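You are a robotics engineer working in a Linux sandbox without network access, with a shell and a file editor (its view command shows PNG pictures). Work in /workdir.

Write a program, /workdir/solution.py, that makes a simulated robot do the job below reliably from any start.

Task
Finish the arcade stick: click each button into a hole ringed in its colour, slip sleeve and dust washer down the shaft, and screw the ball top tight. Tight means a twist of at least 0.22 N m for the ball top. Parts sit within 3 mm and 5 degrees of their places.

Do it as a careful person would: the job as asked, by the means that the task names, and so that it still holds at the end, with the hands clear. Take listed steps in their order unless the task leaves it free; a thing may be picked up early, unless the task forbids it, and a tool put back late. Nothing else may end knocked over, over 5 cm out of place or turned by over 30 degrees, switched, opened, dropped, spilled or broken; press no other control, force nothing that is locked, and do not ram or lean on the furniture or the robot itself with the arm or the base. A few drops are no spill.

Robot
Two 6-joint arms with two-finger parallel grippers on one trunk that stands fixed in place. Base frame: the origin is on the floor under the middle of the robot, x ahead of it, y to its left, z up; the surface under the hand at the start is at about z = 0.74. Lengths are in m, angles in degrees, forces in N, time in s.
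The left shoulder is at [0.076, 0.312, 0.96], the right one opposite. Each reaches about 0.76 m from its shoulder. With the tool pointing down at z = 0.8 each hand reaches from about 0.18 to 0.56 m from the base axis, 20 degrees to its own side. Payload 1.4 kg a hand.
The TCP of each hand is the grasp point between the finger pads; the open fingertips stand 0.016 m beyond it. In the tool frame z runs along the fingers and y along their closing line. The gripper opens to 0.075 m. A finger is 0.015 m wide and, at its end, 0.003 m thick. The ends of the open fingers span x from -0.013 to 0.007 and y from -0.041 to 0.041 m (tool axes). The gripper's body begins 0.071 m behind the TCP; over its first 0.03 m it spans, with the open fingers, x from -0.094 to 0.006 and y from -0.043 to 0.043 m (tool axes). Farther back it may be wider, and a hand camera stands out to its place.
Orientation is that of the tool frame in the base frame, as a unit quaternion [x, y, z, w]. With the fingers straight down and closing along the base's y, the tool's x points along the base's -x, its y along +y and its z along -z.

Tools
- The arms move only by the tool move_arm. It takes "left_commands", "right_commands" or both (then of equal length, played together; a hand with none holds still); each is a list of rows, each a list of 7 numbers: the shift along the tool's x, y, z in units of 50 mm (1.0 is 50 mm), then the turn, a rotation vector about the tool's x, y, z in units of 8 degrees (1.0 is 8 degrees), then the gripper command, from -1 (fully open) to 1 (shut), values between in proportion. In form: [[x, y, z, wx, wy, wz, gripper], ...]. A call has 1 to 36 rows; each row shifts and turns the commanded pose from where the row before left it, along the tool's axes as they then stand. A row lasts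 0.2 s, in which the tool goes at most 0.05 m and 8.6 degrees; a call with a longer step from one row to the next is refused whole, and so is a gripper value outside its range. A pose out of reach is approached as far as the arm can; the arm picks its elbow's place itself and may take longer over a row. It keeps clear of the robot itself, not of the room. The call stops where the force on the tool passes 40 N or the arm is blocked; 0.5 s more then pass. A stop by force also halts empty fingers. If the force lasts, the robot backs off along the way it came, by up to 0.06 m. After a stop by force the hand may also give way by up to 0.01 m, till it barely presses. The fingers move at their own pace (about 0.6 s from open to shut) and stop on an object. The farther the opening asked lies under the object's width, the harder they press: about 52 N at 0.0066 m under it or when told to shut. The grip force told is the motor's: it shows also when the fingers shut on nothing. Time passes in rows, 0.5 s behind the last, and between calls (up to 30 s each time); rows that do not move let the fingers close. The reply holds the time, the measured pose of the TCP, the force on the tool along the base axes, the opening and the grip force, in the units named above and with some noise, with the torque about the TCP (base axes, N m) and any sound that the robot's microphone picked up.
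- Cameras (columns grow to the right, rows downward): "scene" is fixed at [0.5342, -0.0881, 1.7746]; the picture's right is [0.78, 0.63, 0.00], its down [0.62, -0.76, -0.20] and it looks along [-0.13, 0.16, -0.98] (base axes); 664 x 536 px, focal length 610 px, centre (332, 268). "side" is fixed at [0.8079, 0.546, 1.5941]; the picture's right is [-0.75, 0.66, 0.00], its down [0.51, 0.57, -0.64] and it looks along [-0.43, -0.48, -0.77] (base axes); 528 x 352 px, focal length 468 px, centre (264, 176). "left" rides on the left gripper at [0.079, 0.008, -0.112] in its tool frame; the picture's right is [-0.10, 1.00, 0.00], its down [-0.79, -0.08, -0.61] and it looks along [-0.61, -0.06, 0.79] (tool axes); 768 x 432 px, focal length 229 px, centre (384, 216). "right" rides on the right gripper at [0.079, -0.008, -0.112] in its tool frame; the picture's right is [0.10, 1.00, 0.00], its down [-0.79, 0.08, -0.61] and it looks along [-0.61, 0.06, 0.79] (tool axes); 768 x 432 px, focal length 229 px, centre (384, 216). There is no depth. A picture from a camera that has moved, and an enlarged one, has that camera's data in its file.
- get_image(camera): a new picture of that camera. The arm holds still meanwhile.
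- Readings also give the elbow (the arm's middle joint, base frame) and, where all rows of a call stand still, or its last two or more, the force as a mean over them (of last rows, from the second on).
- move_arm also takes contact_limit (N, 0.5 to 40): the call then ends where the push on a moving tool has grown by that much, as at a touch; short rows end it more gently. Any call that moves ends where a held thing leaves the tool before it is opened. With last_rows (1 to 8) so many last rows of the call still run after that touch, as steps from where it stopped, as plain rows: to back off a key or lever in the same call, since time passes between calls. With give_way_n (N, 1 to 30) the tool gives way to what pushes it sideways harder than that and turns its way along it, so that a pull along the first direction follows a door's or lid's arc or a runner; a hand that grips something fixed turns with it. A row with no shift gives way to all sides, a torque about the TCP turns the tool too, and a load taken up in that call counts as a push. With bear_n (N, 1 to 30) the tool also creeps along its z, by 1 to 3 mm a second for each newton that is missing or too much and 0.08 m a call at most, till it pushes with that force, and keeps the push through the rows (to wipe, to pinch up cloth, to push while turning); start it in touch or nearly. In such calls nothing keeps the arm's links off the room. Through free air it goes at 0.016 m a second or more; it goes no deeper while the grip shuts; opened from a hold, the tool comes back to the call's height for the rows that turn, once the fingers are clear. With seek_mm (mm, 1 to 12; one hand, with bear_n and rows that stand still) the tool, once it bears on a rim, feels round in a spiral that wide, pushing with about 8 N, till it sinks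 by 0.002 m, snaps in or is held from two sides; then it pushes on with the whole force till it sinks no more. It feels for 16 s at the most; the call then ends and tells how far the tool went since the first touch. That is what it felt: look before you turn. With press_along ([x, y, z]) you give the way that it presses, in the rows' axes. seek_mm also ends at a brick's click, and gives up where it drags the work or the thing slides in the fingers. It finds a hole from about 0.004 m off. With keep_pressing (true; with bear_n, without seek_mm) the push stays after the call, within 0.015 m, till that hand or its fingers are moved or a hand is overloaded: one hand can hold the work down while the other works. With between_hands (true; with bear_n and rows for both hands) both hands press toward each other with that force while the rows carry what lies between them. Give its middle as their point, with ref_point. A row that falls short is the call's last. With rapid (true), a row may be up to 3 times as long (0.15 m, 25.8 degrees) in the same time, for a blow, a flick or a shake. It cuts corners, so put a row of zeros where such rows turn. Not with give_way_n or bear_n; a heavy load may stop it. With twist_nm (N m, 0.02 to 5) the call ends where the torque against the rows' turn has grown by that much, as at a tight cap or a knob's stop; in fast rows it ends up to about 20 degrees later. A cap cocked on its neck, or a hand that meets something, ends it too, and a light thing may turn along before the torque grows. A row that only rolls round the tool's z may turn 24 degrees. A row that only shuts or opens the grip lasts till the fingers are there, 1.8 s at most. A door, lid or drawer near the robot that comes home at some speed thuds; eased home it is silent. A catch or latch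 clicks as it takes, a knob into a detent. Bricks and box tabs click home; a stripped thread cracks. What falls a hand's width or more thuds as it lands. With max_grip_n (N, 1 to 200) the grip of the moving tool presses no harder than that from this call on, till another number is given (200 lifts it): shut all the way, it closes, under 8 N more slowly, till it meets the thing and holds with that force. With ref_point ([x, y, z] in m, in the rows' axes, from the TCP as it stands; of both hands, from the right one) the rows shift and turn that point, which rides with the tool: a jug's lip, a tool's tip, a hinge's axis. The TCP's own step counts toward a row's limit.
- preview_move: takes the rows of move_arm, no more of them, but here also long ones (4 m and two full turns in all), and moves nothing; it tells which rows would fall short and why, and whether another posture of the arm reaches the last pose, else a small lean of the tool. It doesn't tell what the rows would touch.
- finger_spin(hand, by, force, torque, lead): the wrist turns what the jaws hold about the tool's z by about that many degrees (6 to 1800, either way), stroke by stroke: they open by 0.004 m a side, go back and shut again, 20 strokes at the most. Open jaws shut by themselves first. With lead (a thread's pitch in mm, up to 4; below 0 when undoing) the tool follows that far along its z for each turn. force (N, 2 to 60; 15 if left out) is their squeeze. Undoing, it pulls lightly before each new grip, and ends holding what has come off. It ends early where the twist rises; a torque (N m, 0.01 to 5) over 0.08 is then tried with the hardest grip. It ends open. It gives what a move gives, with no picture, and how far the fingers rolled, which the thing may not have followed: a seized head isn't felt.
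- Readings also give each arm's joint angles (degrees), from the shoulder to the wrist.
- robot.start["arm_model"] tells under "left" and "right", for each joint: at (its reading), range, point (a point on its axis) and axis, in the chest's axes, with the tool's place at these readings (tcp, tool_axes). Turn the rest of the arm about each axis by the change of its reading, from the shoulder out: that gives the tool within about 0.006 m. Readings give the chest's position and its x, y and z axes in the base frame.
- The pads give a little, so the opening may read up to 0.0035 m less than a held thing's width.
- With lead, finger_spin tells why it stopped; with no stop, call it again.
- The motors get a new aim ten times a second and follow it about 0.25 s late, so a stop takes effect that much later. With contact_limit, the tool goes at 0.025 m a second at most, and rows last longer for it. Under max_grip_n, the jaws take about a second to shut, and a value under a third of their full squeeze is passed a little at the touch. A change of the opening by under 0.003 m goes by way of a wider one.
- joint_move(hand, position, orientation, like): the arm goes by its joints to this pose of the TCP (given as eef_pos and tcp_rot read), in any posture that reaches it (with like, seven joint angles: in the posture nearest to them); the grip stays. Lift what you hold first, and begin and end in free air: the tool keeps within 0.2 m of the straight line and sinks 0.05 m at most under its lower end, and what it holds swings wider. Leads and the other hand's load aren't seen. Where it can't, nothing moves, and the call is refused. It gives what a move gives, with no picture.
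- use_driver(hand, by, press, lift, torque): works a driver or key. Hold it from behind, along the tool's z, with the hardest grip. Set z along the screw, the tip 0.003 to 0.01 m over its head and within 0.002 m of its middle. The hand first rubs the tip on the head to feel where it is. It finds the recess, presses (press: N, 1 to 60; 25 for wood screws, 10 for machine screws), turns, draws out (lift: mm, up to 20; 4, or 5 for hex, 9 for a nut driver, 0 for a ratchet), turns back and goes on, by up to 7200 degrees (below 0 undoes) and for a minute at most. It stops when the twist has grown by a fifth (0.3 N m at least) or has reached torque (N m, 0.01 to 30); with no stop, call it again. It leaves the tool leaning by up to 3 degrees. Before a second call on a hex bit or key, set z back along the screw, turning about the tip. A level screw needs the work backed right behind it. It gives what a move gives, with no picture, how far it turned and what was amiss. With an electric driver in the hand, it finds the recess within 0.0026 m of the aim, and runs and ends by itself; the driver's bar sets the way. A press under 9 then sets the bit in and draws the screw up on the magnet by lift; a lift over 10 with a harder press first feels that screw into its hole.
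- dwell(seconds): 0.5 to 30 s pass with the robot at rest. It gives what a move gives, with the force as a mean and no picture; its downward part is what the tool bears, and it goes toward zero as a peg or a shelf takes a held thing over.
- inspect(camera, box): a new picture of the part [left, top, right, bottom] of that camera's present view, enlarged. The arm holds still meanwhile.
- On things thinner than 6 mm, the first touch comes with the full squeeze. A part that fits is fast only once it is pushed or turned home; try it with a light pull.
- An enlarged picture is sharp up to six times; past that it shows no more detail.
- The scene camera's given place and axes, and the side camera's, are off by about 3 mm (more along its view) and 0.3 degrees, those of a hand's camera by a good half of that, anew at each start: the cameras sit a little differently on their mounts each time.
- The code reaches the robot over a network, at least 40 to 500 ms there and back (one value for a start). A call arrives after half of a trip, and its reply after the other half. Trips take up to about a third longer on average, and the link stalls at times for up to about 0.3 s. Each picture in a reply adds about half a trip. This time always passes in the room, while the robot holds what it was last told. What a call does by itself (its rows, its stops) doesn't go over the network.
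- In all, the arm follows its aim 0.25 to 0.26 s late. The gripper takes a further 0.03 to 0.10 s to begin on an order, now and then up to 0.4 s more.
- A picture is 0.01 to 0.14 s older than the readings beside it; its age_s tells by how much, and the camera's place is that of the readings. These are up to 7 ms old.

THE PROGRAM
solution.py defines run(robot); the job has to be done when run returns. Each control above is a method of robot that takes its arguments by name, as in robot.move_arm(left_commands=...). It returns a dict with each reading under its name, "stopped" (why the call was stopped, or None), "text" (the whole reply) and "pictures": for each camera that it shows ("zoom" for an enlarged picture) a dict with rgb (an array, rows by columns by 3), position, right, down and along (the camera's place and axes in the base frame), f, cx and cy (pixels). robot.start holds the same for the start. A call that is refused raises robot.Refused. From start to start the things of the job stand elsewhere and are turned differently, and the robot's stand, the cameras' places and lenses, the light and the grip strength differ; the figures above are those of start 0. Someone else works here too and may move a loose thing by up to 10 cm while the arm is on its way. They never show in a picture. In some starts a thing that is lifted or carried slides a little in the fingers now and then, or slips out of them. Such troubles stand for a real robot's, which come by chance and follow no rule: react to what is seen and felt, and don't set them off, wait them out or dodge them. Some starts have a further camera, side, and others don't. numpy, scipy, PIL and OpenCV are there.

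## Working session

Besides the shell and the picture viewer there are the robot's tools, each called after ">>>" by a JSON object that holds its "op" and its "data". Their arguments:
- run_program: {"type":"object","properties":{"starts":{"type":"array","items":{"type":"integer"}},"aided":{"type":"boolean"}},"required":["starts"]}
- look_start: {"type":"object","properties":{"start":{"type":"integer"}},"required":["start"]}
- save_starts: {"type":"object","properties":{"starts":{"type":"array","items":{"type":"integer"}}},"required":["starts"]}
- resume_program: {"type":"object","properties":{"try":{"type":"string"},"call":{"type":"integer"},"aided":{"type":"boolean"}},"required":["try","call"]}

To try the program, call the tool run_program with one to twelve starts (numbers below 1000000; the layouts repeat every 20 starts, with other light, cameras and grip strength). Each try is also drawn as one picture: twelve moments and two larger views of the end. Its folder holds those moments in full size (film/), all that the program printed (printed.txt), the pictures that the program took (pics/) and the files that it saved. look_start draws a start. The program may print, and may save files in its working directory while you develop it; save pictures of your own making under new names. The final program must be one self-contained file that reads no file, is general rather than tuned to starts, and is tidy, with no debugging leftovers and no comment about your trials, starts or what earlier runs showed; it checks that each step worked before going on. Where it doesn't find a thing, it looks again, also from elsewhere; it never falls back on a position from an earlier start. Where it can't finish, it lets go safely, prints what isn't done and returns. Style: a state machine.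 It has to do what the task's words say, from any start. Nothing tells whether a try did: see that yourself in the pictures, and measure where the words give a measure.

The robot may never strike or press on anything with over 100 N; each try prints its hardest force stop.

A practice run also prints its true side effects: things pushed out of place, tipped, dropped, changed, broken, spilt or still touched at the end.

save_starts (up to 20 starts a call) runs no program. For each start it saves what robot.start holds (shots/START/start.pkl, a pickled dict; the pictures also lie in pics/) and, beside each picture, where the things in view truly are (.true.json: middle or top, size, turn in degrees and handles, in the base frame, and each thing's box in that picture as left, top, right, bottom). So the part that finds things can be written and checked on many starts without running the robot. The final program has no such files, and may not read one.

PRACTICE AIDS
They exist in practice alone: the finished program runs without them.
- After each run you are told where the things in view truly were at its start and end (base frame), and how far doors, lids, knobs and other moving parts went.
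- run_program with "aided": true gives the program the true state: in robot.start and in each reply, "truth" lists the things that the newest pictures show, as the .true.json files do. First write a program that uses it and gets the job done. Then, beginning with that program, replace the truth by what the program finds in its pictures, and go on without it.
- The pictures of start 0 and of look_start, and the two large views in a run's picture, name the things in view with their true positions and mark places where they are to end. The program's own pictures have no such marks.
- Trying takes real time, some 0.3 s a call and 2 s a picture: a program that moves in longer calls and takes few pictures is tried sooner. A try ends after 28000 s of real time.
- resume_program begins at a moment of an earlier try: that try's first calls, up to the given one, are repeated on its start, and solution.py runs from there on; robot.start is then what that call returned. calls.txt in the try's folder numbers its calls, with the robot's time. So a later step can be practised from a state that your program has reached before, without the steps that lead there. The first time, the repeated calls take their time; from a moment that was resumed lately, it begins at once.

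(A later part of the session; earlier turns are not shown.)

```bash
cd /workdir; grep -v "nudge\|^$\|servo" runs/007_start8/printed.txt | cut -c1-330 | head -150
```

```text
2 l  err (0.3 1.4 -0.6) 0.3 F (0.7 0.2 -0.5) w 74.9 0.0  
4 r  err (0.5 -0.2 2.7) 0.7 F (-0.2 -0.8 0.4) w 75.1 0.0  
6 r  err (0.4 -0.0 2.2) 0.5 F (-0.9 -0.9 0.0) w 75.1 0.0  
9 r  err (0.9 -0.1 1.4) 0.6 F (0.3 -0.9 0.2) w 20.0 0.0  
calib right [-1.66  1.02  0.03  1.69] [-0.01  0.11  0.01 -0.05 -0.01  0.04  0.01 -0.1 ]
11 r  err (1.1 -0.1 -1.2) 0.2 F (1.4 0.7 0.4) w 20.0 0.1  
13 r  err (-0.2 -0.5 -0.5) 0.6 F (2.6 0.2 0.2) w 47.3 0.0  
15 r  err (1.3 1.1 1.3) 0.3 F (-2.0 -1.4 0.5) w 47.3 0.1  
19 r  err (1.1 0.1 2.0) 0.2 F (0.5 -0.3 0.3) w 47.3 0.1  
23 r grip err (1.3 -0.3 0.9) 0.3 F (-0.2 -0.2 0.6) w 32.1 54.2  
26 r lift err (-1.0 -0.8 -2.9) 0.3 F (-1.2 -0.8 -1.7) w 32.1 54.0  
inhand [-0.3  0.7  9.4] [-0.1  0.5  9.2]
29 r  err (-0.3 -1.4 0.7) 0.6 F (-2.6 -2.3 0.0) w 32.1 53.5  
31 r  err (1.0 -0.9 1.8) 0.4 F (-0.4 0.6 0.9) w 32.1 54.2  
43 r down err (1.5 -0.8 3.3) 0.4 F (-0.1 0.5 0.1) w 32.1 54.0  
   foot [0.1 0.9 1. ] 512
45 r down err (1.3 -0.5 3.7) 0.4 F (0.5 0.4 -0.8) w 32.1 54.6  
   foot [-0.   0.8 -2.3] 529
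47 r down err (1.8 -0.0 3.2) 0.6 F (0.3 -0.1 0.2) w 32.1 53.5  
   foot [ 0.8  1.3 -6.8] 511
49 r down err (1.6 -0.1 2.6) 0.6 F (-0.1 -1.0 -0.1) w 32.1 54.1  
   foot [  0.8   1.3 -11.1] 515
52 r open err (0.9 0.1 1.6) 0.6 F (-0.6 -0.4 -0.3) w 38.9 0.1  
54 r up err (-0.6 -0.9 -4.8) 0.6 F (-2.7 -3.2 -0.3) w 38.9 0.1  
56 r  err (-0.2 -1.0 -4.1) 0.5 F (0.8 -0.1 -0.2) w 0.1 41.5  
57 r  err (-1.0 -0.1 -0.2) 0.2 F (-2.1 -2.9 0.1) w 0.1 41.6  
59 r press err (1.1 0.4 2.5) 0.4 F (0.3 0.5 -0.3) w 0.1 41.6  
   tip [ 0.9  1.3 20.5] 558
60 r press err (1.1 0.4 1.9) 0.3 F (-0.2 -1.5 0.2) w 0.1 42.3  
   tip [ 0.7  1.1 16. ] 552
62 r press err (0.4 0.2 2.4) 0.3 F (-0.1 0.4 1.0) w 0.1 42.3  
   tip [ 0.3  0.8 11.8] 554
64 r press err (0.4 1.1 4.8) 0.5 F (-0.8 0.0 3.0) w 0.1 41.5  
   tip [0.7 1.2 9.2] 554
66 r press err (0.6 0.4 8.6) 0.6 F (0.3 -0.2 3.6) w 0.1 42.0  ['heard: snap']
   tip [0.3 1.1 8.1] 548
67 r press err (0.8 0.2 13.3) 0.6 F (-0.7 -1.0 7.1) w 0.1 41.8  
   tip [0.4 1.1 8. ] 551
69 r press err (0.9 0.2 18.0) 0.6 F (-1.7 -1.1 9.0) w 0.1 41.7  
   tip [0.4 1.1 7.9] 548
70 r press err (0.7 0.3 22.5) 0.7 F (-4.2 -3.0 12.2) w 0.1 41.9  
   tip [0.4 1.1 7.7] 554
72 r up err (-3.8 -2.8 -4.4) 0.7 F (0.0 0.7 -1.8) w 0.1 41.4  
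75 r  err (-1.0 0.7 -2.1) 0.4 F (3.6 1.2 0.4) w 47.3 0.0  
76 r  err (1.4 0.7 1.4) 0.3 F (-0.8 -0.4 1.6) w 47.3 0.1  
80 r  err (0.9 0.4 2.2) 0.4 F (0.4 1.0 2.2) w 47.3 0.1  
84 r grip err (1.0 -0.5 2.2) 0.4 F (-0.1 1.0 1.5) w 31.8 53.6  
86 r lift err (-2.0 -1.2 -3.6) 0.4 F (0.6 1.0 0.0) w 31.8 54.0  
inhand [-0.1  0.8 11. ] [-0.1  0.3 12.6]
90 r  err (-0.1 -1.1 0.0) 0.6 F (-4.0 -2.8 -0.8) w 31.8 54.3  
91 r  err (1.1 -0.7 3.4) 0.4 F (0.0 -0.7 0.4) w 31.8 53.8  
99 r down err (1.4 -2.0 1.6) 0.2 F (1.1 1.1 0.3) w 31.8 53.9  
   foot [-0.5  2.2  0.2] 433
101 r down err (0.2 -1.4 2.7) 0.1 F (0.4 0.4 0.6) w 31.8 53.8  
   foot [-1.2  2.4 -2.4] 427
103 r down err (0.4 -1.3 6.5) 0.2 F (0.7 0.3 3.5) w 31.8 54.3  
   foot [-1.1  2.6 -2.4] 422
105 r down err (0.6 -1.0 10.3) 0.2 F (0.7 -0.4 5.2) w 31.8 53.7  
   foot [-0.9  2.9 -2.4] 424
107 r open err (0.8 -1.5 6.2) 0.4 F (0.4 -0.1 1.2) w 39.2 0.2  
110 r up err (-1.0 -3.3 -4.4) 0.7 F (-0.8 -0.2 -0.9) w 38.7 0.1  
112 r  err (-0.6 -2.8 -3.5) 0.6 F (-0.7 -0.5 0.0) w 0.0 41.6  
112 r  err (-1.9 -1.5 2.3) 0.1 F (-2.9 -1.7 -0.5) w 0.0 41.2  
123 r press err (-0.3 7.8 11.9) 2.5 F (-0.9 1.5 2.2) w 0.0 41.5  
   tip [ 0.5  1.2 25.1] 398
125 r press err (0.4 9.0 16.0) 2.5 F (-2.9 -0.3 3.9) w 0.0 41.6  
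   tip [ 1.1  2.5 24.6] 390
126 r press err (0.7 10.2 20.4) 2.8 F (-2.1 1.4 4.1) w 0.0 40.9  
   tip [ 1.3  3.8 24. ] 393
128 r press err (4.0 15.1 22.8) 4.2 F (-0.9 0.4 4.3) w 0.0 41.5  
   tip [ 4.5  9.4 22. ] 368
130 r press err (12.2 18.9 20.2) 5.6 F (0.2 1.5 2.7) w 0.0 41.7  
   tip [13.5 14.2 13.5] 326
132 r press err (15.2 19.4 21.5) 6.2 F (4.2 4.5 2.7) w 0.0 41.0  
   tip [16.6 14.9  8.8] 325
133 r press err (15.7 19.8 23.2) 6.5 F (0.6 1.2 3.2) w 0.0 41.4  
   tip [17.4 15.2  6.5] 313
135 r press err (17.1 21.0 25.8) 6.7 F (-0.1 0.8 4.6) w 0.0 42.0  
   tip [18.7 16.4  4. ] 314
137 r up err (2.2 2.2 -1.3) 1.0 F (3.8 2.7 -1.3) w 0.0 41.6  
140 r  err (-1.3 0.8 -0.3) 0.3 F (1.8 0.4 0.7) w 47.0 0.2  
141 r  err (-0.6 1.1 1.5) 0.3 F (-1.4 -0.8 0.5) w 47.0 0.1  
145 r  err (-0.7 0.1 0.2) 0.3 F (1.0 0.5 0.6) w 47.0 0.0  
149 r grip err (-0.8 -0.4 -0.8) 0.3 F (-0.1 -1.6 -0.2) w 31.5 53.9  
152 r lift err (-2.8 -1.1 -3.3) 0.4 F (0.8 0.9 -1.1) w 31.5 53.4  
inhand [-0.4 -0.5  7.7] [-0.   0.2  9.8]
155 r  err (-5.7 -14.1 2.1) 2.2 F (-5.3 -5.6 1.5) w 31.5 53.5  
157 r  err (-5.9 -19.6 7.8) 3.7 F (-2.9 -4.3 5.1) w 31.5 53.4  
187 r seek err (-3.5 -30.8 -12.3) 3.2 F (0.5 -3.3 8.2) w 31.5 54.4  ['the right tool went since the first touch: [-0.0024, 0.0001, 0.0007]']
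   foot [ 2.1 17.1 -3.1] 82
190 r open err (-7.5 5.7 -6.3) 1.7 F (0.9 -1.6 3.6) w 38.3 0.1  
192 r up err (-12.4 4.4 -18.3) 2.8 F (2.5 1.2 -1.9) w 38.3 0.2  
194 r  err (-10.8 9.6 -8.5) 3.3 F (0.0 -0.4 3.3) w 2.1 54.1  
196 r  err (-10.0 20.6 8.1) 5.5 F (-2.5 -1.2 6.6) w 2.1 54.0  
210 r press err (-1.2 22.7 8.3) 5.2 F (0.2 0.5 1.8) w 0.0 41.6  
   tip [ 17.9 -44.6  -1.7] 79
212 r press err (-1.2 22.8 12.9) 5.2 F (-2.3 -0.3 5.0) w 0.0 41.7  
   tip [ 17.8 -44.2  -1.8] 46
214 r press err (-1.7 23.5 17.5) 5.2 F (-1.0 0.5 7.1) w 0.0 41.5  
   tip [ 17.7 -43.7  -2.2] 49
216 r press err (-1.6 23.4 22.3) 5.2 F (-2.6 -1.0 9.6) w 0.0 41.4  
   tip [ 17.7 -43.5  -2.6] 84
218 r press err (-1.6 23.8 26.9) 5.2 F (-3.3 -1.1 10.0) w 0.0 41.4  
   tip [ 17.3 -43.3  -2.8] 40
220 r press err (-1.5 23.9 31.8) 5.3 F (-4.1 -2.1 11.9) w 0.0 41.7  
   tip [ 17.3 -42.9  -3.3] 85
222 r press err (-1.1 23.6 36.5) 5.0 F (-5.2 -3.2 14.8) w 0.0 41.8  
   tip [ 17.6 -43.4  -3.3] 89
224 r press err (-1.3 23.8 41.2) 5.0 F (-5.4 -2.0 15.9) w 0.0 41.7  
   tip [ 17.8 -43.6  -3.6] 84
226 r up err (-3.9 15.3 4.4) 4.3 F (5.3 3.7 0.2) w 0.0 40.9  
229 r  err (1.6 12.7 -1.4) 5.0 F (-0.9 -0.9 -0.9) w 0.0 41.0  
```

```bash
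cd /workdir; ls; cat lib0.py; cat vis0.py
```

```text
__pycache__
exp0.py
geo0.py
lib0.py
mont.py
pics
runs
shots
solution.py
sor0.py
start0
t1.py
t2.py
t3.py
t4.py
vis0.py
import numpy as np, pickle, time
from scipy.spatial.transform import Rotation as Rot
J=[0,1,3,4,5,6]
def T(R,p):
    M=np.eye(4);M[:3,:3]=R;M[:3,3]=p;return M
def inv(M): return T(M[:3,:3].T,-M[:3,:3].T@M[:3,3])
def rv(w): return Rot.from_rotvec(w).as_matrix()
def lg(R): return Rot.from_matrix(R).as_rotvec()
def orth(R):
    u,_,v=np.linalg.svd(R);return u@v
def camT(c): return T(orth(np.array([c['right'],c['down'],c['along']]).T),c['position'])
def tool(az,lean):
    az,lean=np.radians([az,lean]);z=np.array([np.sin(lean)*np.cos(az),np.sin(lean)*np.sin(az),-np.cos(lean)]);y=np.array([-np.sin(az),np.cos(az),0])
    return np.array([np.cross(y,z),y,z]).T
class Kin:
    def __init__(s,start,h):
        m=start['arm_model'][h];o=np.array(start['chest position']);A=orth(np.array(start['chest axes']).T)
        s.at=np.radians(m['at'])[J];s.pt=np.array(m['point'])[J]@A.T+o;s.ax=np.array(m['axis'])[J]@A.T;s.ax/=np.linalg.norm(s.ax,axis=1)[:,None]
        s.T0=T(A@orth(np.array(m['tool_axes']).T),A@m['tcp']+o);s.lim=np.radians(m['range'])[J]
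        s.cam=inv(s.T0)@camT(start['pictures'][h])
    def fk(s,q,full=False):
        M=np.eye(4);P=[];A=[]
        for a,p,d in zip(s.ax,s.pt,q-s.at):
            P.append(M[:3,:3]@p+M[:3,3]);A.append(M[:3,:3]@a)
            R=rv(a*d);M=M@T(R,p-R@p)
        M=M@s.T0
        if not full: return M
        P=np.array(P);A=np.array(A)
        return M,np.vstack([np.cross(A,M[:3,3]-P).T,A.T]),P,A
    def ik(s,G,q):
        q=np.array(q,float)
        for i in range(60):
            M,Jc,_,_=s.fk(q,True);e=np.r_[G[:3,3]-M[:3,3],lg(G[:3,:3]@M[:3,:3].T)]
            if np.abs(e).max()<1e-6: break
            q=q+np.clip(np.linalg.solve(Jc.T@Jc+1e-6*np.eye(6),Jc.T@e),-.2,.2)
        return q
def pose(r,h): return T(Rot.from_quat(r[h+'_tcp_rot']).as_matrix(),r[h+'_eef_pos'])
def joints(r,h): return np.radians(r[h+'_joint angles'])[J]
class Rig:
    def __init__(s,robot):
        s.r=robot;s.log=[dict(kind='start',r=robot.start)];s.last=robot.start
        s.cmd={h:pose(robot.start,h) for h in('left','right')};s.g={'left':-1,'right':-1}
        s.kin={h:Kin(robot.start,h) for h in('left','right')} if 'arm_model' in robot.start else None
    def rows(s,A,B,g,step=0.03,ang=7,n=None):
        n=n or int(max(np.linalg.norm(B[:3,3]-A[:3,3])/step,np.degrees(np.linalg.norm(lg(A[:3,:3].T@B[:3,:3])))/ang))+1
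        w=lg(A[:3,:3].T@B[:3,:3])/n;R=A[:3,:3];o=[]
        for i in range(n):
            o.append([float(x) for x in np.r_[R.T@(B[:3,3]-A[:3,3])/n/0.05,np.degrees(w)/8,g]]);R=R@rv(w)
        return o
    def go(s,h,G,g=None,hold=1,step=0.03,ang=7,tag='',n=None,**kw):
        if g is not None: s.g[h]=g
        g=s.g[h];t=time.time()
        r=s.r.move_arm(**{h+'_commands':s.rows(s.cmd[h],G,g,step,ang,n)+[[0,0,0,0,0,0,g]]*hold},**kw);s.cmd[h]=G.copy();s.last=r
        s.log.append(dict(kind='move',h=h,cmd=G.copy(),r=r,tag=tag,wall=time.time()-t));s.show(h,r,tag);return r
    def show(s,h,r,tag=''):
        P=pose(r,h);G=s.cmd[h]
        extra=[l for l in r['text'].split('\n') if not l.startswith(('left_','right_','chest','time')) and 'allow a turn' not in l]
        f=lambda v:'('+' '.join('%.1f'%x for x in v)+')'
        print('%.0f %s %s'%(r['time'],h[0],tag),'err',f((P[:3,3]-G[:3,3])*1000),'%.1f'%np.degrees(np.linalg.norm(lg(P[:3,:3]@G[:3,:3].T))),'F',f(r[h+'_contact_force']),'w %.1f'%(r[h+'_grip_width']*1000),r[h+'_finger_force'],r['stopped'] or '',extra or '')
    def pic(s,h,box=None,tag=''):
        t=time.time()
        r=s.r.get_image(camera=h) if box is None else s.r.inspect(camera=h,box=[int(b) for b in box])
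        c=r['pictures'][h if box is None else 'zoom']
        s.log.append(dict(kind='pic',h=h,c=c,last=s.last,tag=tag,zoom=box is not None,wall=time.time()-t,truth=r.get('truth')));return c
    def save(s): pickle.dump(s.log,open('log.pkl','wb'))
import numpy as np, cv2
from lib0 import *
HOLES=[('red',4,8),('yellow',18,-32),('blue',18,-72),('green',12,-112),('green',-42,8),('blue',-28,-32),('red',-28,-72),('yellow',-34,-112),('white',66,-52),('white',66,-96)]
HP=np.array([[x,y,0] for _,x,y in HOLES])/1000.
HC=[c for c,_,_ in HOLES]
RI=np.array([.0121 if c=='white' else .0151 for c in HC]);RO=RI+.0045
SHAFT=np.array([-.006,.08,0])
def cmap(rgb,c):
    R,G,B=rgb[...,0],rgb[...,1],rgb[...,2]
    return {'red':lambda:R-np.maximum(G,B),'green':lambda:G-np.maximum(R,B),'blue':lambda:B-np.maximum(R,G),'yellow':lambda:np.minimum(R,G)-B,'white':lambda:np.minimum(np.minimum(R,G),B),'orange':lambda:R-B}[c]()
LIN={'red':[1,-.6,-.4],'green':[-.6,1,-.2],'blue':[-.6,-.2,1],'yellow':[.5,.5,-.5],'white':[.33,.33,.33]}
def px(c,P): return np.stack([c['cx']+c['f']*P[...,0]/P[...,2],c['cy']+c['f']*P[...,1]/P[...,2]],-1)
def app(M,P): return P@M[:3,:3].T+M[:3,3]
def samp(img,uv):
    s=uv.shape[:-1];m=(uv-.5).astype('f4').reshape(-1,s[-1],2)
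    return cv2.remap(img,m,None,cv2.INTER_LINEAR,borderMode=cv2.BORDER_REPLICATE).reshape(s+img.shape[2:])
def circ(n):
    a=np.arange(n)*2*np.pi/n;return np.stack([np.cos(a),np.sin(a),0*a],1)
def search(c,M,sp,sr,rng=np.random.default_rng(0)):
    img=c['rgb'].astype('f4');C=circ(8)
    maps={k:np.clip(cmap(img,k),0,70 if k!='white' else 160)/(70 if k!='white' else 160) for k in set(HC)}
    val=np.clip(img.max(2),0,60)/60
    for sc,bl in((1,3),(.5,2),(.25,1.5),(.12,1),(.06,1)):
        n=3000;W=rng.normal(size=(n,3))*sr*sc;D=rng.normal(size=(n,3))*sp*sc;W[0]=0;D[0]=0
        Rs=Rot.from_rotvec(W).as_matrix();S=np.zeros(n);vb=cv2.GaussianBlur(val,(0,0),bl)
        piv=app(M,HP.mean(0))*(0 if sc==1 else 1)
        for k in maps:
            mb=cv2.GaussianBlur(maps[k],(0,0),bl)
            for i in range(10):
                if HC[i]!=k: continue
                P=app(M,np.vstack([HP[i]+C*(RI[i]+.0025),HP[i]+C*RI[i]*.5]))
                Q=np.einsum('nij,pj->npi',Rs,P-piv)+piv+D[:,None];Q[...,2]=np.maximum(Q[...,2],.01);uv=px(c,Q)
                ins=(uv[...,0]>0)&(uv[...,0]<img.shape[1])&(uv[...,1]>0)&(uv[...,1]<img.shape[0])
                S+=(samp(mb,uv[:,:8])*ins[:,:8]).mean(1)*((1-samp(vb,uv[:,8:]))*ins[:,8:]).mean(1)
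        b=S.argmax();M=T(Rs[b],piv-Rs[b]@piv+D[b])@M
    return M,S[b]
def edges(c,img,M,P,N,W,rad):
    Q=app(M,P);uv=px(c,Q);Tn=np.cross([0,0,1],N)
    t=px(c,app(M,P+Tn*1e-4))-uv;t/=np.linalg.norm(t,axis=1)[:,None];n=np.stack([t[:,1],-t[:,0]],1)
    n*=np.sign(((px(c,app(M,P+N*1e-4))-uv)*n).sum(1))[:,None]
    s=np.arange(-rad-1,rad+1.01,.5);pr=(samp(img,uv[:,None]+s[:,None]*n[:,None])*W[:,None]).sum(2)
    d=pr[:,:-2]-pr[:,2:];d=(d[:,:-2]+2*d[:,1:-1]+d[:,2:])/4;k=np.clip(d.argmax(1),1,d.shape[1]-2);i=np.arange(len(P))
    a,b,e=d[i,k-1],d[i,k],d[i,k+1];off=s[k+2]+.25*np.clip((a-e)/np.minimum(a-2*b+e,-1e-6),-2,2)
    ok=(b>6)&(b>=a)&(b>=e)&(Q[:,2]>.02)&(uv[:,0]>3)&(uv[:,0]<img.shape[1]-3)&(uv[:,1]>3)&(uv[:,1]<img.shape[0]-3)
    return uv+off[:,None]*n,n,ok
def jac(c,Q,n):
    g=np.stack([n[:,0],n[:,1],-(n[:,0]*Q[:,0]+n[:,1]*Q[:,1])/Q[:,2]],1)*c['f']/Q[:,2:]
    return np.hstack([g,np.cross(Q,g)])
def ringmodel(n=32):
    C=circ(n);P=[];N=[];W=[];I=[]
    for i in range(10):
        for r,sg in((RO[i],1),(RI[i],-1)):
            P.append(HP[i]+C*r);N.append(C*sg);W.append(np.tile(LIN[HC[i]],(n,1)));I+=[(i,sg)]*n
    return np.vstack(P),np.vstack(N),np.vstack(W),np.array(I)
def pnp(c,M,rads=(5,4,3,2,1.5,1.5)):
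    img=c['rgb'].astype('f4');P,N,W,I=ringmodel()
    for rad in rads:
        e,n,ok=edges(c,img,M,P,N,W,rad)
        for it in range(4):
            Q=app(M,P);r=((e-px(c,Q))*n).sum(1);w=ok/(1+(r/(rad/4))**2)**2
            Jc=jac(c,Q,n);H=Jc.T@(Jc*w[:,None])+np.eye(6)*1e-3;d=np.linalg.solve(H,Jc.T@(w*r));M=T(rv(d[3:]),d[:3])@M
    good=ok&(abs(r)<.8)
    return M,dict(n=good.sum(),rms=np.sqrt((r[good]**2).mean()),e=e,nn=n,good=good,H=H,r=r,I=I,N=N)
```

```bash
cd /workdir; cat sor0.py; cat exp0.py; cat solution.py; cat mont.py geo0.py
```

```text
from vis0 import *
def lin(rgb): return ((rgb.astype('f4')/255)**2.2*255).astype('f4')
def outline(cyls,eye,n=48):
    """cyls: (r,z0,z1,a0,a1) stacked cylinders with rounded lower and upper corners. eye in object frame."""
    P=[];N=[];K=[];rho=np.hypot(eye[0],eye[1]);phi=np.arctan2(eye[1],eye[0]);th=phi+(np.arange(n)+.5)*2*np.pi/n
    for k,(r,z0,z1,a0,a1) in enumerate(cyls):
        for zc,a,up in((z0+a0,a0,-1),(z1-a1,a1,1)):
            v=np.stack([rho*np.cos(th-phi)-(r-a),np.full(n,eye[2]-zc)],1);L=np.linalg.norm(v,axis=1,keepdims=True);v/=L
            m=np.stack([v[:,1],-v[:,0]],1);m*=np.sign(m[:,:1]);m=m+v*a/L;ok=m[:,1]*up>0
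            rr=r-a+a*m[:,0];P.append(np.stack([rr*np.cos(th),rr*np.sin(th),zc+a*m[:,1]],1)[ok]);N.append(np.stack([m[:,0]*np.cos(th),m[:,0]*np.sin(th),m[:,1]],1)[ok]);K+=[k]*ok.sum()
        if rho>r and z1-a1-z0-a0>1e-4:
            for sg in(1,-1):
                t=phi+sg*np.arccos(r/rho);m=max(int((z1-z0-a0-a1)/(2*np.pi*r/n)),1)
                z=z0+a0+(np.arange(m)+.5)/m*(z1-z0-a0-a1);P.append(np.stack([0*z+r*np.cos(t),0*z+r*np.sin(t),z],1));N.append(np.tile([np.cos(t),np.sin(t),0],(m,1)));K+=[k]*m
    P=np.vstack(P);N=np.vstack(N);K=np.array(K);vis=np.ones(len(P),bool)
    for k,(r,z0,z1,a0,a1) in enumerate(cyls): vis&=(K==k)|~crosses(P,eye,r+2e-4,z0-2e-4,z1+2e-4,-1)
    return P[vis],N[vis]
def crosses(P,eye,r,z0,z1,lo=0):
    d=eye-P;a=(d[:,:2]**2).sum(1);b=(d[:,:2]*P[:,:2]).sum(1);c=(P[:,:2]**2).sum(1)-r*r;D=b*b-a*c;s=np.sqrt(np.maximum(D,0))
    t0,t1=(-b-s)/a,(-b+s)/a;u0,u1=(z0-P[:,2])/d[:,2],(z1-P[:,2])/d[:,2]
    return (D>0)&(np.maximum(np.maximum(t0,np.minimum(u0,u1)),lo)<np.minimum(np.minimum(t1,np.maximum(u0,u1)),1))
def gedges(c,img,M,P,N,rad):
    Q=app(M,P);uv=px(c,Q);n=px(c,app(M,P+N*1e-4));Nc=N@M[:3,:3].T;n=Nc[:,:2]/np.linalg.norm(Nc[:,:2],axis=1)[:,None]
    s=np.arange(-rad-1,rad+1.01,.5);pr=samp(img,uv[:,None]+s[:,None]*n[:,None])
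    d=pr[:,:-2]-pr[:,2:];d=np.linalg.norm(d[:,:-2]+2*d[:,1:-1]+d[:,2:],axis=2)/4;k=np.clip(d.argmax(1),1,d.shape[1]-2);i=np.arange(len(P))
    a,b,e=d[i,k-1],d[i,k],d[i,k+1];off=s[k+2]+.25*np.clip((a-e)/np.minimum(a-2*b+e,-1e-6),-2,2)
    return uv+off[:,None]*n,n,(b>3)&(b>=a)&(b>=e)
def fit(c,M,cyls,rads=(20,12,6,3,2),tilt=True):
    raw=cv2.GaussianBlur(c['rgb'].astype('f4'),(0,0),.8);chrom=raw/(raw.sum(2,keepdims=True)+20)*400
    for rad in rads:
        img=chrom if rad>2.5 else raw
        P,N=outline(cyls,inv(M)[:3,3]);e,n,ok=gedges(c,img,M,P,N,rad)
        for it in range(5):
            Q=app(M,P);r=((e-px(c,Q))*n).sum(1);w=ok/(1+(r/(rad/3))**2)**2;o=M[:3,3]
            Jc=jac(c,Q,n);Jc[:,3:]=np.cross(Q-o,Jc[:,:3]);H=Jc.T@(Jc*w[:,None])+np.diag([1,1,1]+[10 if tilt else 1e9]*3);d=np.linalg.solve(H,Jc.T@(w*r));M=T(rv(d[3:])@M[:3,:3],o+d[:3])
    return M,dict(e=e,r=r,ok=ok,n=n,uv=px(c,app(M,P)),P=P)
def draw(c,M,cyls,i=None):
    im=c['rgb'].copy();P,N=outline(cyls,inv(M)[:3,3],96)
    for u in px(c,app(M,P)): cv2.circle(im,(int(u[0]),int(u[1])),1,(255,0,255),-1)
    if i:
        for u,n,r,ok in zip(i['e'],i['n'],i['r'],i['ok']):
            if ok: cv2.line(im,(int(u[0]),int(u[1])),(int(u[0]+n[0]*r*15),int(u[1]+n[1]*r*15)),(0,255,255),1)
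    return im
def button(rb,rf,rc,zf,zt,a0=.5,a1=1,a2=1,H=27.5): return np.array([(rb,0,zf,a0,0),(rf,zf,zt,0,a1),(rc,zt,H,0,a2)])/1000
from sor0 import *
np.set_printoptions(suppress=True,linewidth=200)
BASE={'left':np.array([.06,.3]),'right':np.array([.06,-.3])}
def gcmd(w): return float(np.clip(1-2*w/.075,-1,1))
def tipfind(c,u0,rad):
    g=cv2.GaussianBlur(c['rgb'].astype('f4')[...,0],(0,0),1);u=u0.astype(int)
    x0,y0=max(u[0]-rad,0),max(u[1]-rad,0);W=cv2.resize(g[y0:u[1]+rad,x0:u[0]+rad],None,fx=4,fy=4,interpolation=cv2.INTER_CUBIC)
    th,_=cv2.threshold(W.clip(0,255).astype('u1'),0,255,cv2.THRESH_OTSU);n,lab,st,_=cv2.connectedComponentsWithStats((W<th).astype('u1'))
    k=np.bincount(lab[-1],minlength=n)[1:].argmax()+1;ys,xs=np.nonzero(lab==k);s=c['f']/.145*4
    top=ys.min();m=ys<top+.0012*s
    return np.array([x0+(xs[m].mean()+.5)/4,y0+top/4])
class X(Rig):
    def setup(s,C):
        s.C=C;s.D={h:np.eye(4) for h in BASE};s.cam={h:s.kin[h].cam.copy() for h in BASE};s.first={h:True for h in BASE}
    def W(s,h,off,lean,daz=0,at=(0,0,0)):
        p=app(s.C,np.array(off)/1000);d=p[:2]-BASE[h];R=tool(np.degrees(np.arctan2(d[1],d[0]))+daz,lean)
        return T(R,p-R@np.array(at)/1000)
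    def calib(s,h):
        P=[]
        for w in(.075,.02):
            r=s.go(h,s.cmd[h],g=gcmd(w),hold=4);w=r[h+'_grip_width'];c=s.pic(h,[384-96,216-70,384+96,216+38],'tips');k=inv(s.kin[h].cam)
            U=[tipfind(c,px(c,app(k,np.array([.007,sg*(w/2+.0012),.016]))),40) for sg in(-1,1)];P.append((w,U))
        from scipy.optimize import least_squares
        f=lambda x:np.concatenate([px(c,app(k,np.array([.007,sg*(w/2+x[3]),.016])+x[:3]))-u for w,U in P for sg,u in zip((-1,1),U)])
        o=least_squares(f,np.zeros(4),x_scale=1e-3);print('calib',h,np.round(o.x*1000,2),np.round(o.fun,2));assert abs(o.x).max()<.009;s.cam[h]=T(np.eye(3),-o.x[:3])@s.kin[h].cam
    def true(s,h): return pose(s.last,h)@s.D[h]
    def look(s,h,tag='look'):
        c=s.pic(h,tag=tag);Tr=camT(c)@inv(s.kin[h].cam);M=inv(Tr@s.D[h]@s.cam[h])@s.C
        M0=M
        M,i=pnp(c,M)
        if s.first[h] or i['n']<250:
            M2,_=search(c,M0,*((.008,.05) if s.first[h] else (.003,.01)));M2,i2=pnp(c,M2)
            if i2['n']>i['n']: M,i=M2,i2
        if i['n']>150: s.D[h]=inv(Tr)@s.C@inv(M)@inv(s.cam[h]);s.first[h]=False
        else: M=M0
        s.M=M;s.c=c;s.log[-1]['M']=M;s.log[-1]['cam']=s.cam[h];s.n=i['n'];return Tr@s.D[h]
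    def zoom(s,h,Q,hw,tag):
        c=s.c;u=px(c,Q);w=max(hw*c['f']/Q[2],36);a=16/9;u=np.clip(u,[w*a,w],[768-w*a,432-w])
        z=s.pic(h,[u[0]-w*a,u[1]-w,u[0]+w*a,u[1]+w],tag);s.log[-1]['M']=s.M;s.log[-1]['cam']=s.cam[h];return z
    def togo(s,h,G,**k): return s.go(h,G@inv(s.D[h]),**k)
    def servo(s,h,G,tol=(.0007,.0012),n=8,gain=.8):
        for k in range(n):
            A=s.look(h);e=G[:3,3]-A[:3,3];w=lg(G[:3,:3]@A[:3,:3].T);print('   servo n',s.n,np.round(-e*1000,1),np.round(-np.degrees(w),1))
            if np.linalg.norm(e[:2])<tol[0] and abs(e[2])<tol[1] or k==n-1: return A
            c=s.cmd[h];s.go(h,T(rv(w*gain*(np.linalg.norm(w)>.015))@c[:3,:3],c[:3,3]+e*gain),hold=0,tag='nudge')
    def shift(s,h,d,**k):
        c=s.cmd[h].copy();c[:3,3]+=np.array(d)/1000;return s.go(h,c,**k)
    def raw(s,h,name,tag='',**k):
        r=getattr(s.r,name)(**k)
        if 'time' in r: s.last=r;s.show(h,r,tag)
        s.log.append(dict(kind='raw',r=r));return r
def case_of(robot):
    tr={t['name']:t for t in robot.start['truth']};case=np.array(tr['arcade stick case']['centre']);case[2]=0.798
    return T(rv([0,0,np.radians(tr['arcade stick case']['yaw']+90)]),case)
import sys;sys.path.insert(0,'/workdir')
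from exp0 import *
def run(robot):
    g=X(robot);g.setup(case_of(robot))
    try: main(g,robot)
    finally: g.save()
def main(g,robot):
    h='right';lean=20;at=(0,0,10)
    g.go('left',T(tool(30,10),[.3,.45,.98]))
    g.go(h,g.W(h,[60,-200,110],25));g.calib(h);g.go(h,g.W(h,[0,-130,100],20));g.look(h)
    for src,k,off,mode in(((-66,-190),5,(0,0),'plain'),((-2,-190),0,(0,2),'plain'),((-66,-254),1,(2.5,0),'seek')):
        g.togo(h,g.W(h,[*src,30],lean,at=at),g=gcmd(.047),hold=0)
        g.togo(h,g.W(h,[*src,-8],lean,at=at),hold=0);g.servo(h,g.W(h,[*src,-8],lean,at=at),(.0015,.003))
        g.zoom(h,app(g.M,np.array([*src,-36])/1000),.026,'pre')
        g.shift(h,[0,0,-20],hold=0,step=.01);g.servo(h,g.W(h,[*src,-28],lean,at=at),(.001,.0012))
        g.go(h,g.cmd[h],g=1,hold=4,tag='grip');A=g.look(h);O=inv(A)@g.C@T(np.eye(3),[src[0]/1e3,src[1]/1e3,-.05])
        Q=app(inv(g.cam[h])@O,np.array([0,0,.014]));g.zoom(h,Q,.026,'gripped')
        assert g.last[h+'_grip_width']>.02
        g.shift(h,[0,0,65],hold=0,step=.02,tag='lift');g.look(h);z=g.zoom(h,Q,.026,'lifted')
        cy=button(14.7,16.6,11.8,20.2,23.5,2,1,.7,27.3);Mo,i=fit(z,inv(g.cam[h])@O,cy,(15,8,4,3,2),tilt=False);O2=g.cam[h]@Mo
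        print('inhand',np.round(app(O,np.array([0,0,.022]))*1000,1),np.round(app(O2,np.array([0,0,.022]))*1000,1));g.log[-1]['fit']=draw(z,Mo,cy,i);O=O2
        def goal(z): 
            G=g.W(h,[HP[k,0]*1e3+off[0],HP[k,1]*1e3+off[1],z],lean,at=O[:3,3]*1000);return G
        g.togo(h,goal(16),hold=0);g.look(h);g.togo(h,goal(4),hold=0,step=.01);g.servo(h,goal(3),(.0006,.002));g.zoom(h,Q,.026,'above')
        dn=[float(x) for x in g.cmd[h][:3,:3].T@[0,0,-1]]
        if mode=='plain':
            for j in range(4):
                g.shift(h,[0,0,-4],hold=0,step=.002,tag='down');A=g.look(h);print('   foot',np.round((inv(g.C)@A@O)[:3,3]*1000-HP[k]*1000,1),g.n)
        else:
            g.raw(h,'move_arm','seek',right_commands=[[0,0,0,0,0,0,1]]*3,bear_n=6,seek_mm=5,press_along=dn);A=g.look(h);print('   foot',np.round((inv(g.C)@A@O)[:3,3]*1000-HP[k]*1000,1),g.n)
            g.cmd[h]=pose(g.last,h)
        g.zoom(h,Q,.026,'in')
        g.go(h,g.cmd[h],g=gcmd(.039),hold=3,tag='open');g.look(h);g.zoom(h,Q,.026,'released')
        g.shift(h,[0,0,30],hold=0,step=.015,tag='up');g.go(h,g.cmd[h],g=1,hold=3)
        G=g.W(h,[HP[k,0]*1e3,HP[k,1]*1e3,24],lean,at=(7,0,16));g.togo(h,G,hold=0);g.servo(h,G,(.0015,.003));g.zoom(h,app(g.M,HP[k]),.03,'prepress')
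        for j in range(8):
            r=g.shift(h,[0,0,-5],hold=0,step=.005,tag='press');A=g.look(h);print('   tip',np.round(app(inv(g.C)@A,np.array([.007,0,.016]))*1000-HP[k]*1000,1),g.n)
            if 'click' in r['text'] or r['stopped'] or np.linalg.norm(r[h+'_contact_force'])>28: break
        g.zoom(h,app(g.M,HP[k]),.03,'pressed')
        g.togo(h,g.W(h,[HP[k,0]*1e3,HP[k,1]*1e3,50],lean),hold=0,tag='up');g.look(h)
    g.togo(h,g.W(h,[0,-130,100],20))
    print('\n'*3000)
import sys
from PIL import Image
def mont(files,out,cols=2,scale=1):
    ims=[Image.open(f).convert('RGB') if isinstance(f,str) else Image.fromarray(f) for f in files]
    ims=[i.resize((int(i.width*scale),int(i.height*scale)),Image.LANCZOS) for i in ims]
    w=max(i.width for i in ims);h=max(i.height for i in ims)
    M=Image.new('RGB',(w*cols,h*((len(ims)+cols-1)//cols)))
    for j,i in enumerate(ims): M.paste(i,(w*(j%cols),h*(j//cols)))
    M.save(out)
if __name__=='__main__':
    mont(sys.argv[4:],sys.argv[1],int(sys.argv[2]),float(sys.argv[3]))
import numpy as np, json, cv2, pickle
from PIL import Image
def load(f):
    c={k:np.array(v) for k,v in json.load(open(f+'.json')).items()}; c['rgb']=np.array(Image.open(f+'.png').convert('RGB')); return c
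def ray(c,uv):
    uv=np.atleast_2d(uv); return (uv[:,:1]-c['cx'])/c['f']*c['right']+(uv[:,1:]-c['cy'])/c['f']*c['down']+c['along']
def hit(c,uv,z):
    d=ray(c,uv); return c['position']+d*((z-c['position'][2])/d[:,2:])
def tri(cs,uvs):
    A=np.zeros((3,3));b=np.zeros(3)
    for c,uv in zip(cs,uvs):
        d=ray(c,np.array(uv,float))[0];d/=np.linalg.norm(d);M=np.eye(3)-np.outer(d,d);A+=M;b+=M@c['position']
    return np.linalg.solve(A,b)
def ortho(c,z,cen,yaw,xr,yr,res):
    xs=np.arange(xr[0],xr[1],res);ys=np.arange(yr[0],yr[1],res)
    X,Y=np.meshgrid(xs,ys,indexing='ij');a=np.radians(yaw)
    P=np.stack([cen[0]+X*np.cos(a)-Y*np.sin(a),cen[1]+X*np.sin(a)+Y*np.cos(a),np.full(X.shape,z)],-1)-c['position']
    zz=P@c['along'];u=c['cx']+c['f']*(P@c['right'])/zz-.5;v=c['cy']+c['f']*(P@c['down'])/zz-.5
    return cv2.remap(c['rgb'],u.astype('f4'),v.astype('f4'),cv2.INTER_CUBIC)
if __name__=='__main__':
    d='runs/003_start2/pics/'
    Z={i:load(d+'%03d_zoom'%i) for i in range(1,9)}
    print('shaft top',tri([Z[2],Z[6]],[(1005-664,217),(1047-768,132)]))
    print('circle',tri([Z[2],Z[6]],[(999-664,236),(1051-768,179)]))
    print('white',tri([Z[3],Z[7]],[(140,918-536),(119,596-432)]))
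    print('yellow',tri([Z[3],Z[7]],[(221,658-536),(269,514-432)]))
    print('ball',tri([Z[1],Z[5]],[(233,140),(273,93)]))
    print('washer',tri([Z[1],Z[5]],[(486,335),(317,277)]))
    print('sleeve top',tri([Z[1],Z[5]],[(299,296),(235,172)]))
    for z in (0.794,):
      for k in (2,3):
        im=ortho(Z[k],z,(0.481,-0.025),1.7,(-.1,.1),(-.15,.15),.0002)
        g=im.max(2); m=(g>105).astype('u1')
        cs,h=cv2.findContours(m,cv2.RETR_CCOMP,cv2.CHAIN_APPROX_NONE)
        for c_,hh in zip(cs,h[0]):
            if hh[3]>=0 and len(c_)>200:
                e=cv2.fitEllipse(c_); print(k,'x %.1f y %.1f d %.1f %.1f'%(e[0][1]*.2-100,e[0][0]*.2-150,e[1][0]*.2,e[1][1]*.2), im[int(e[0][1]),int(e[0][0]+e[1][0]/2+8)])
    s=pickle.load(open('shots/2/start.pkl','rb'))
    print(s['arm_model'])
```

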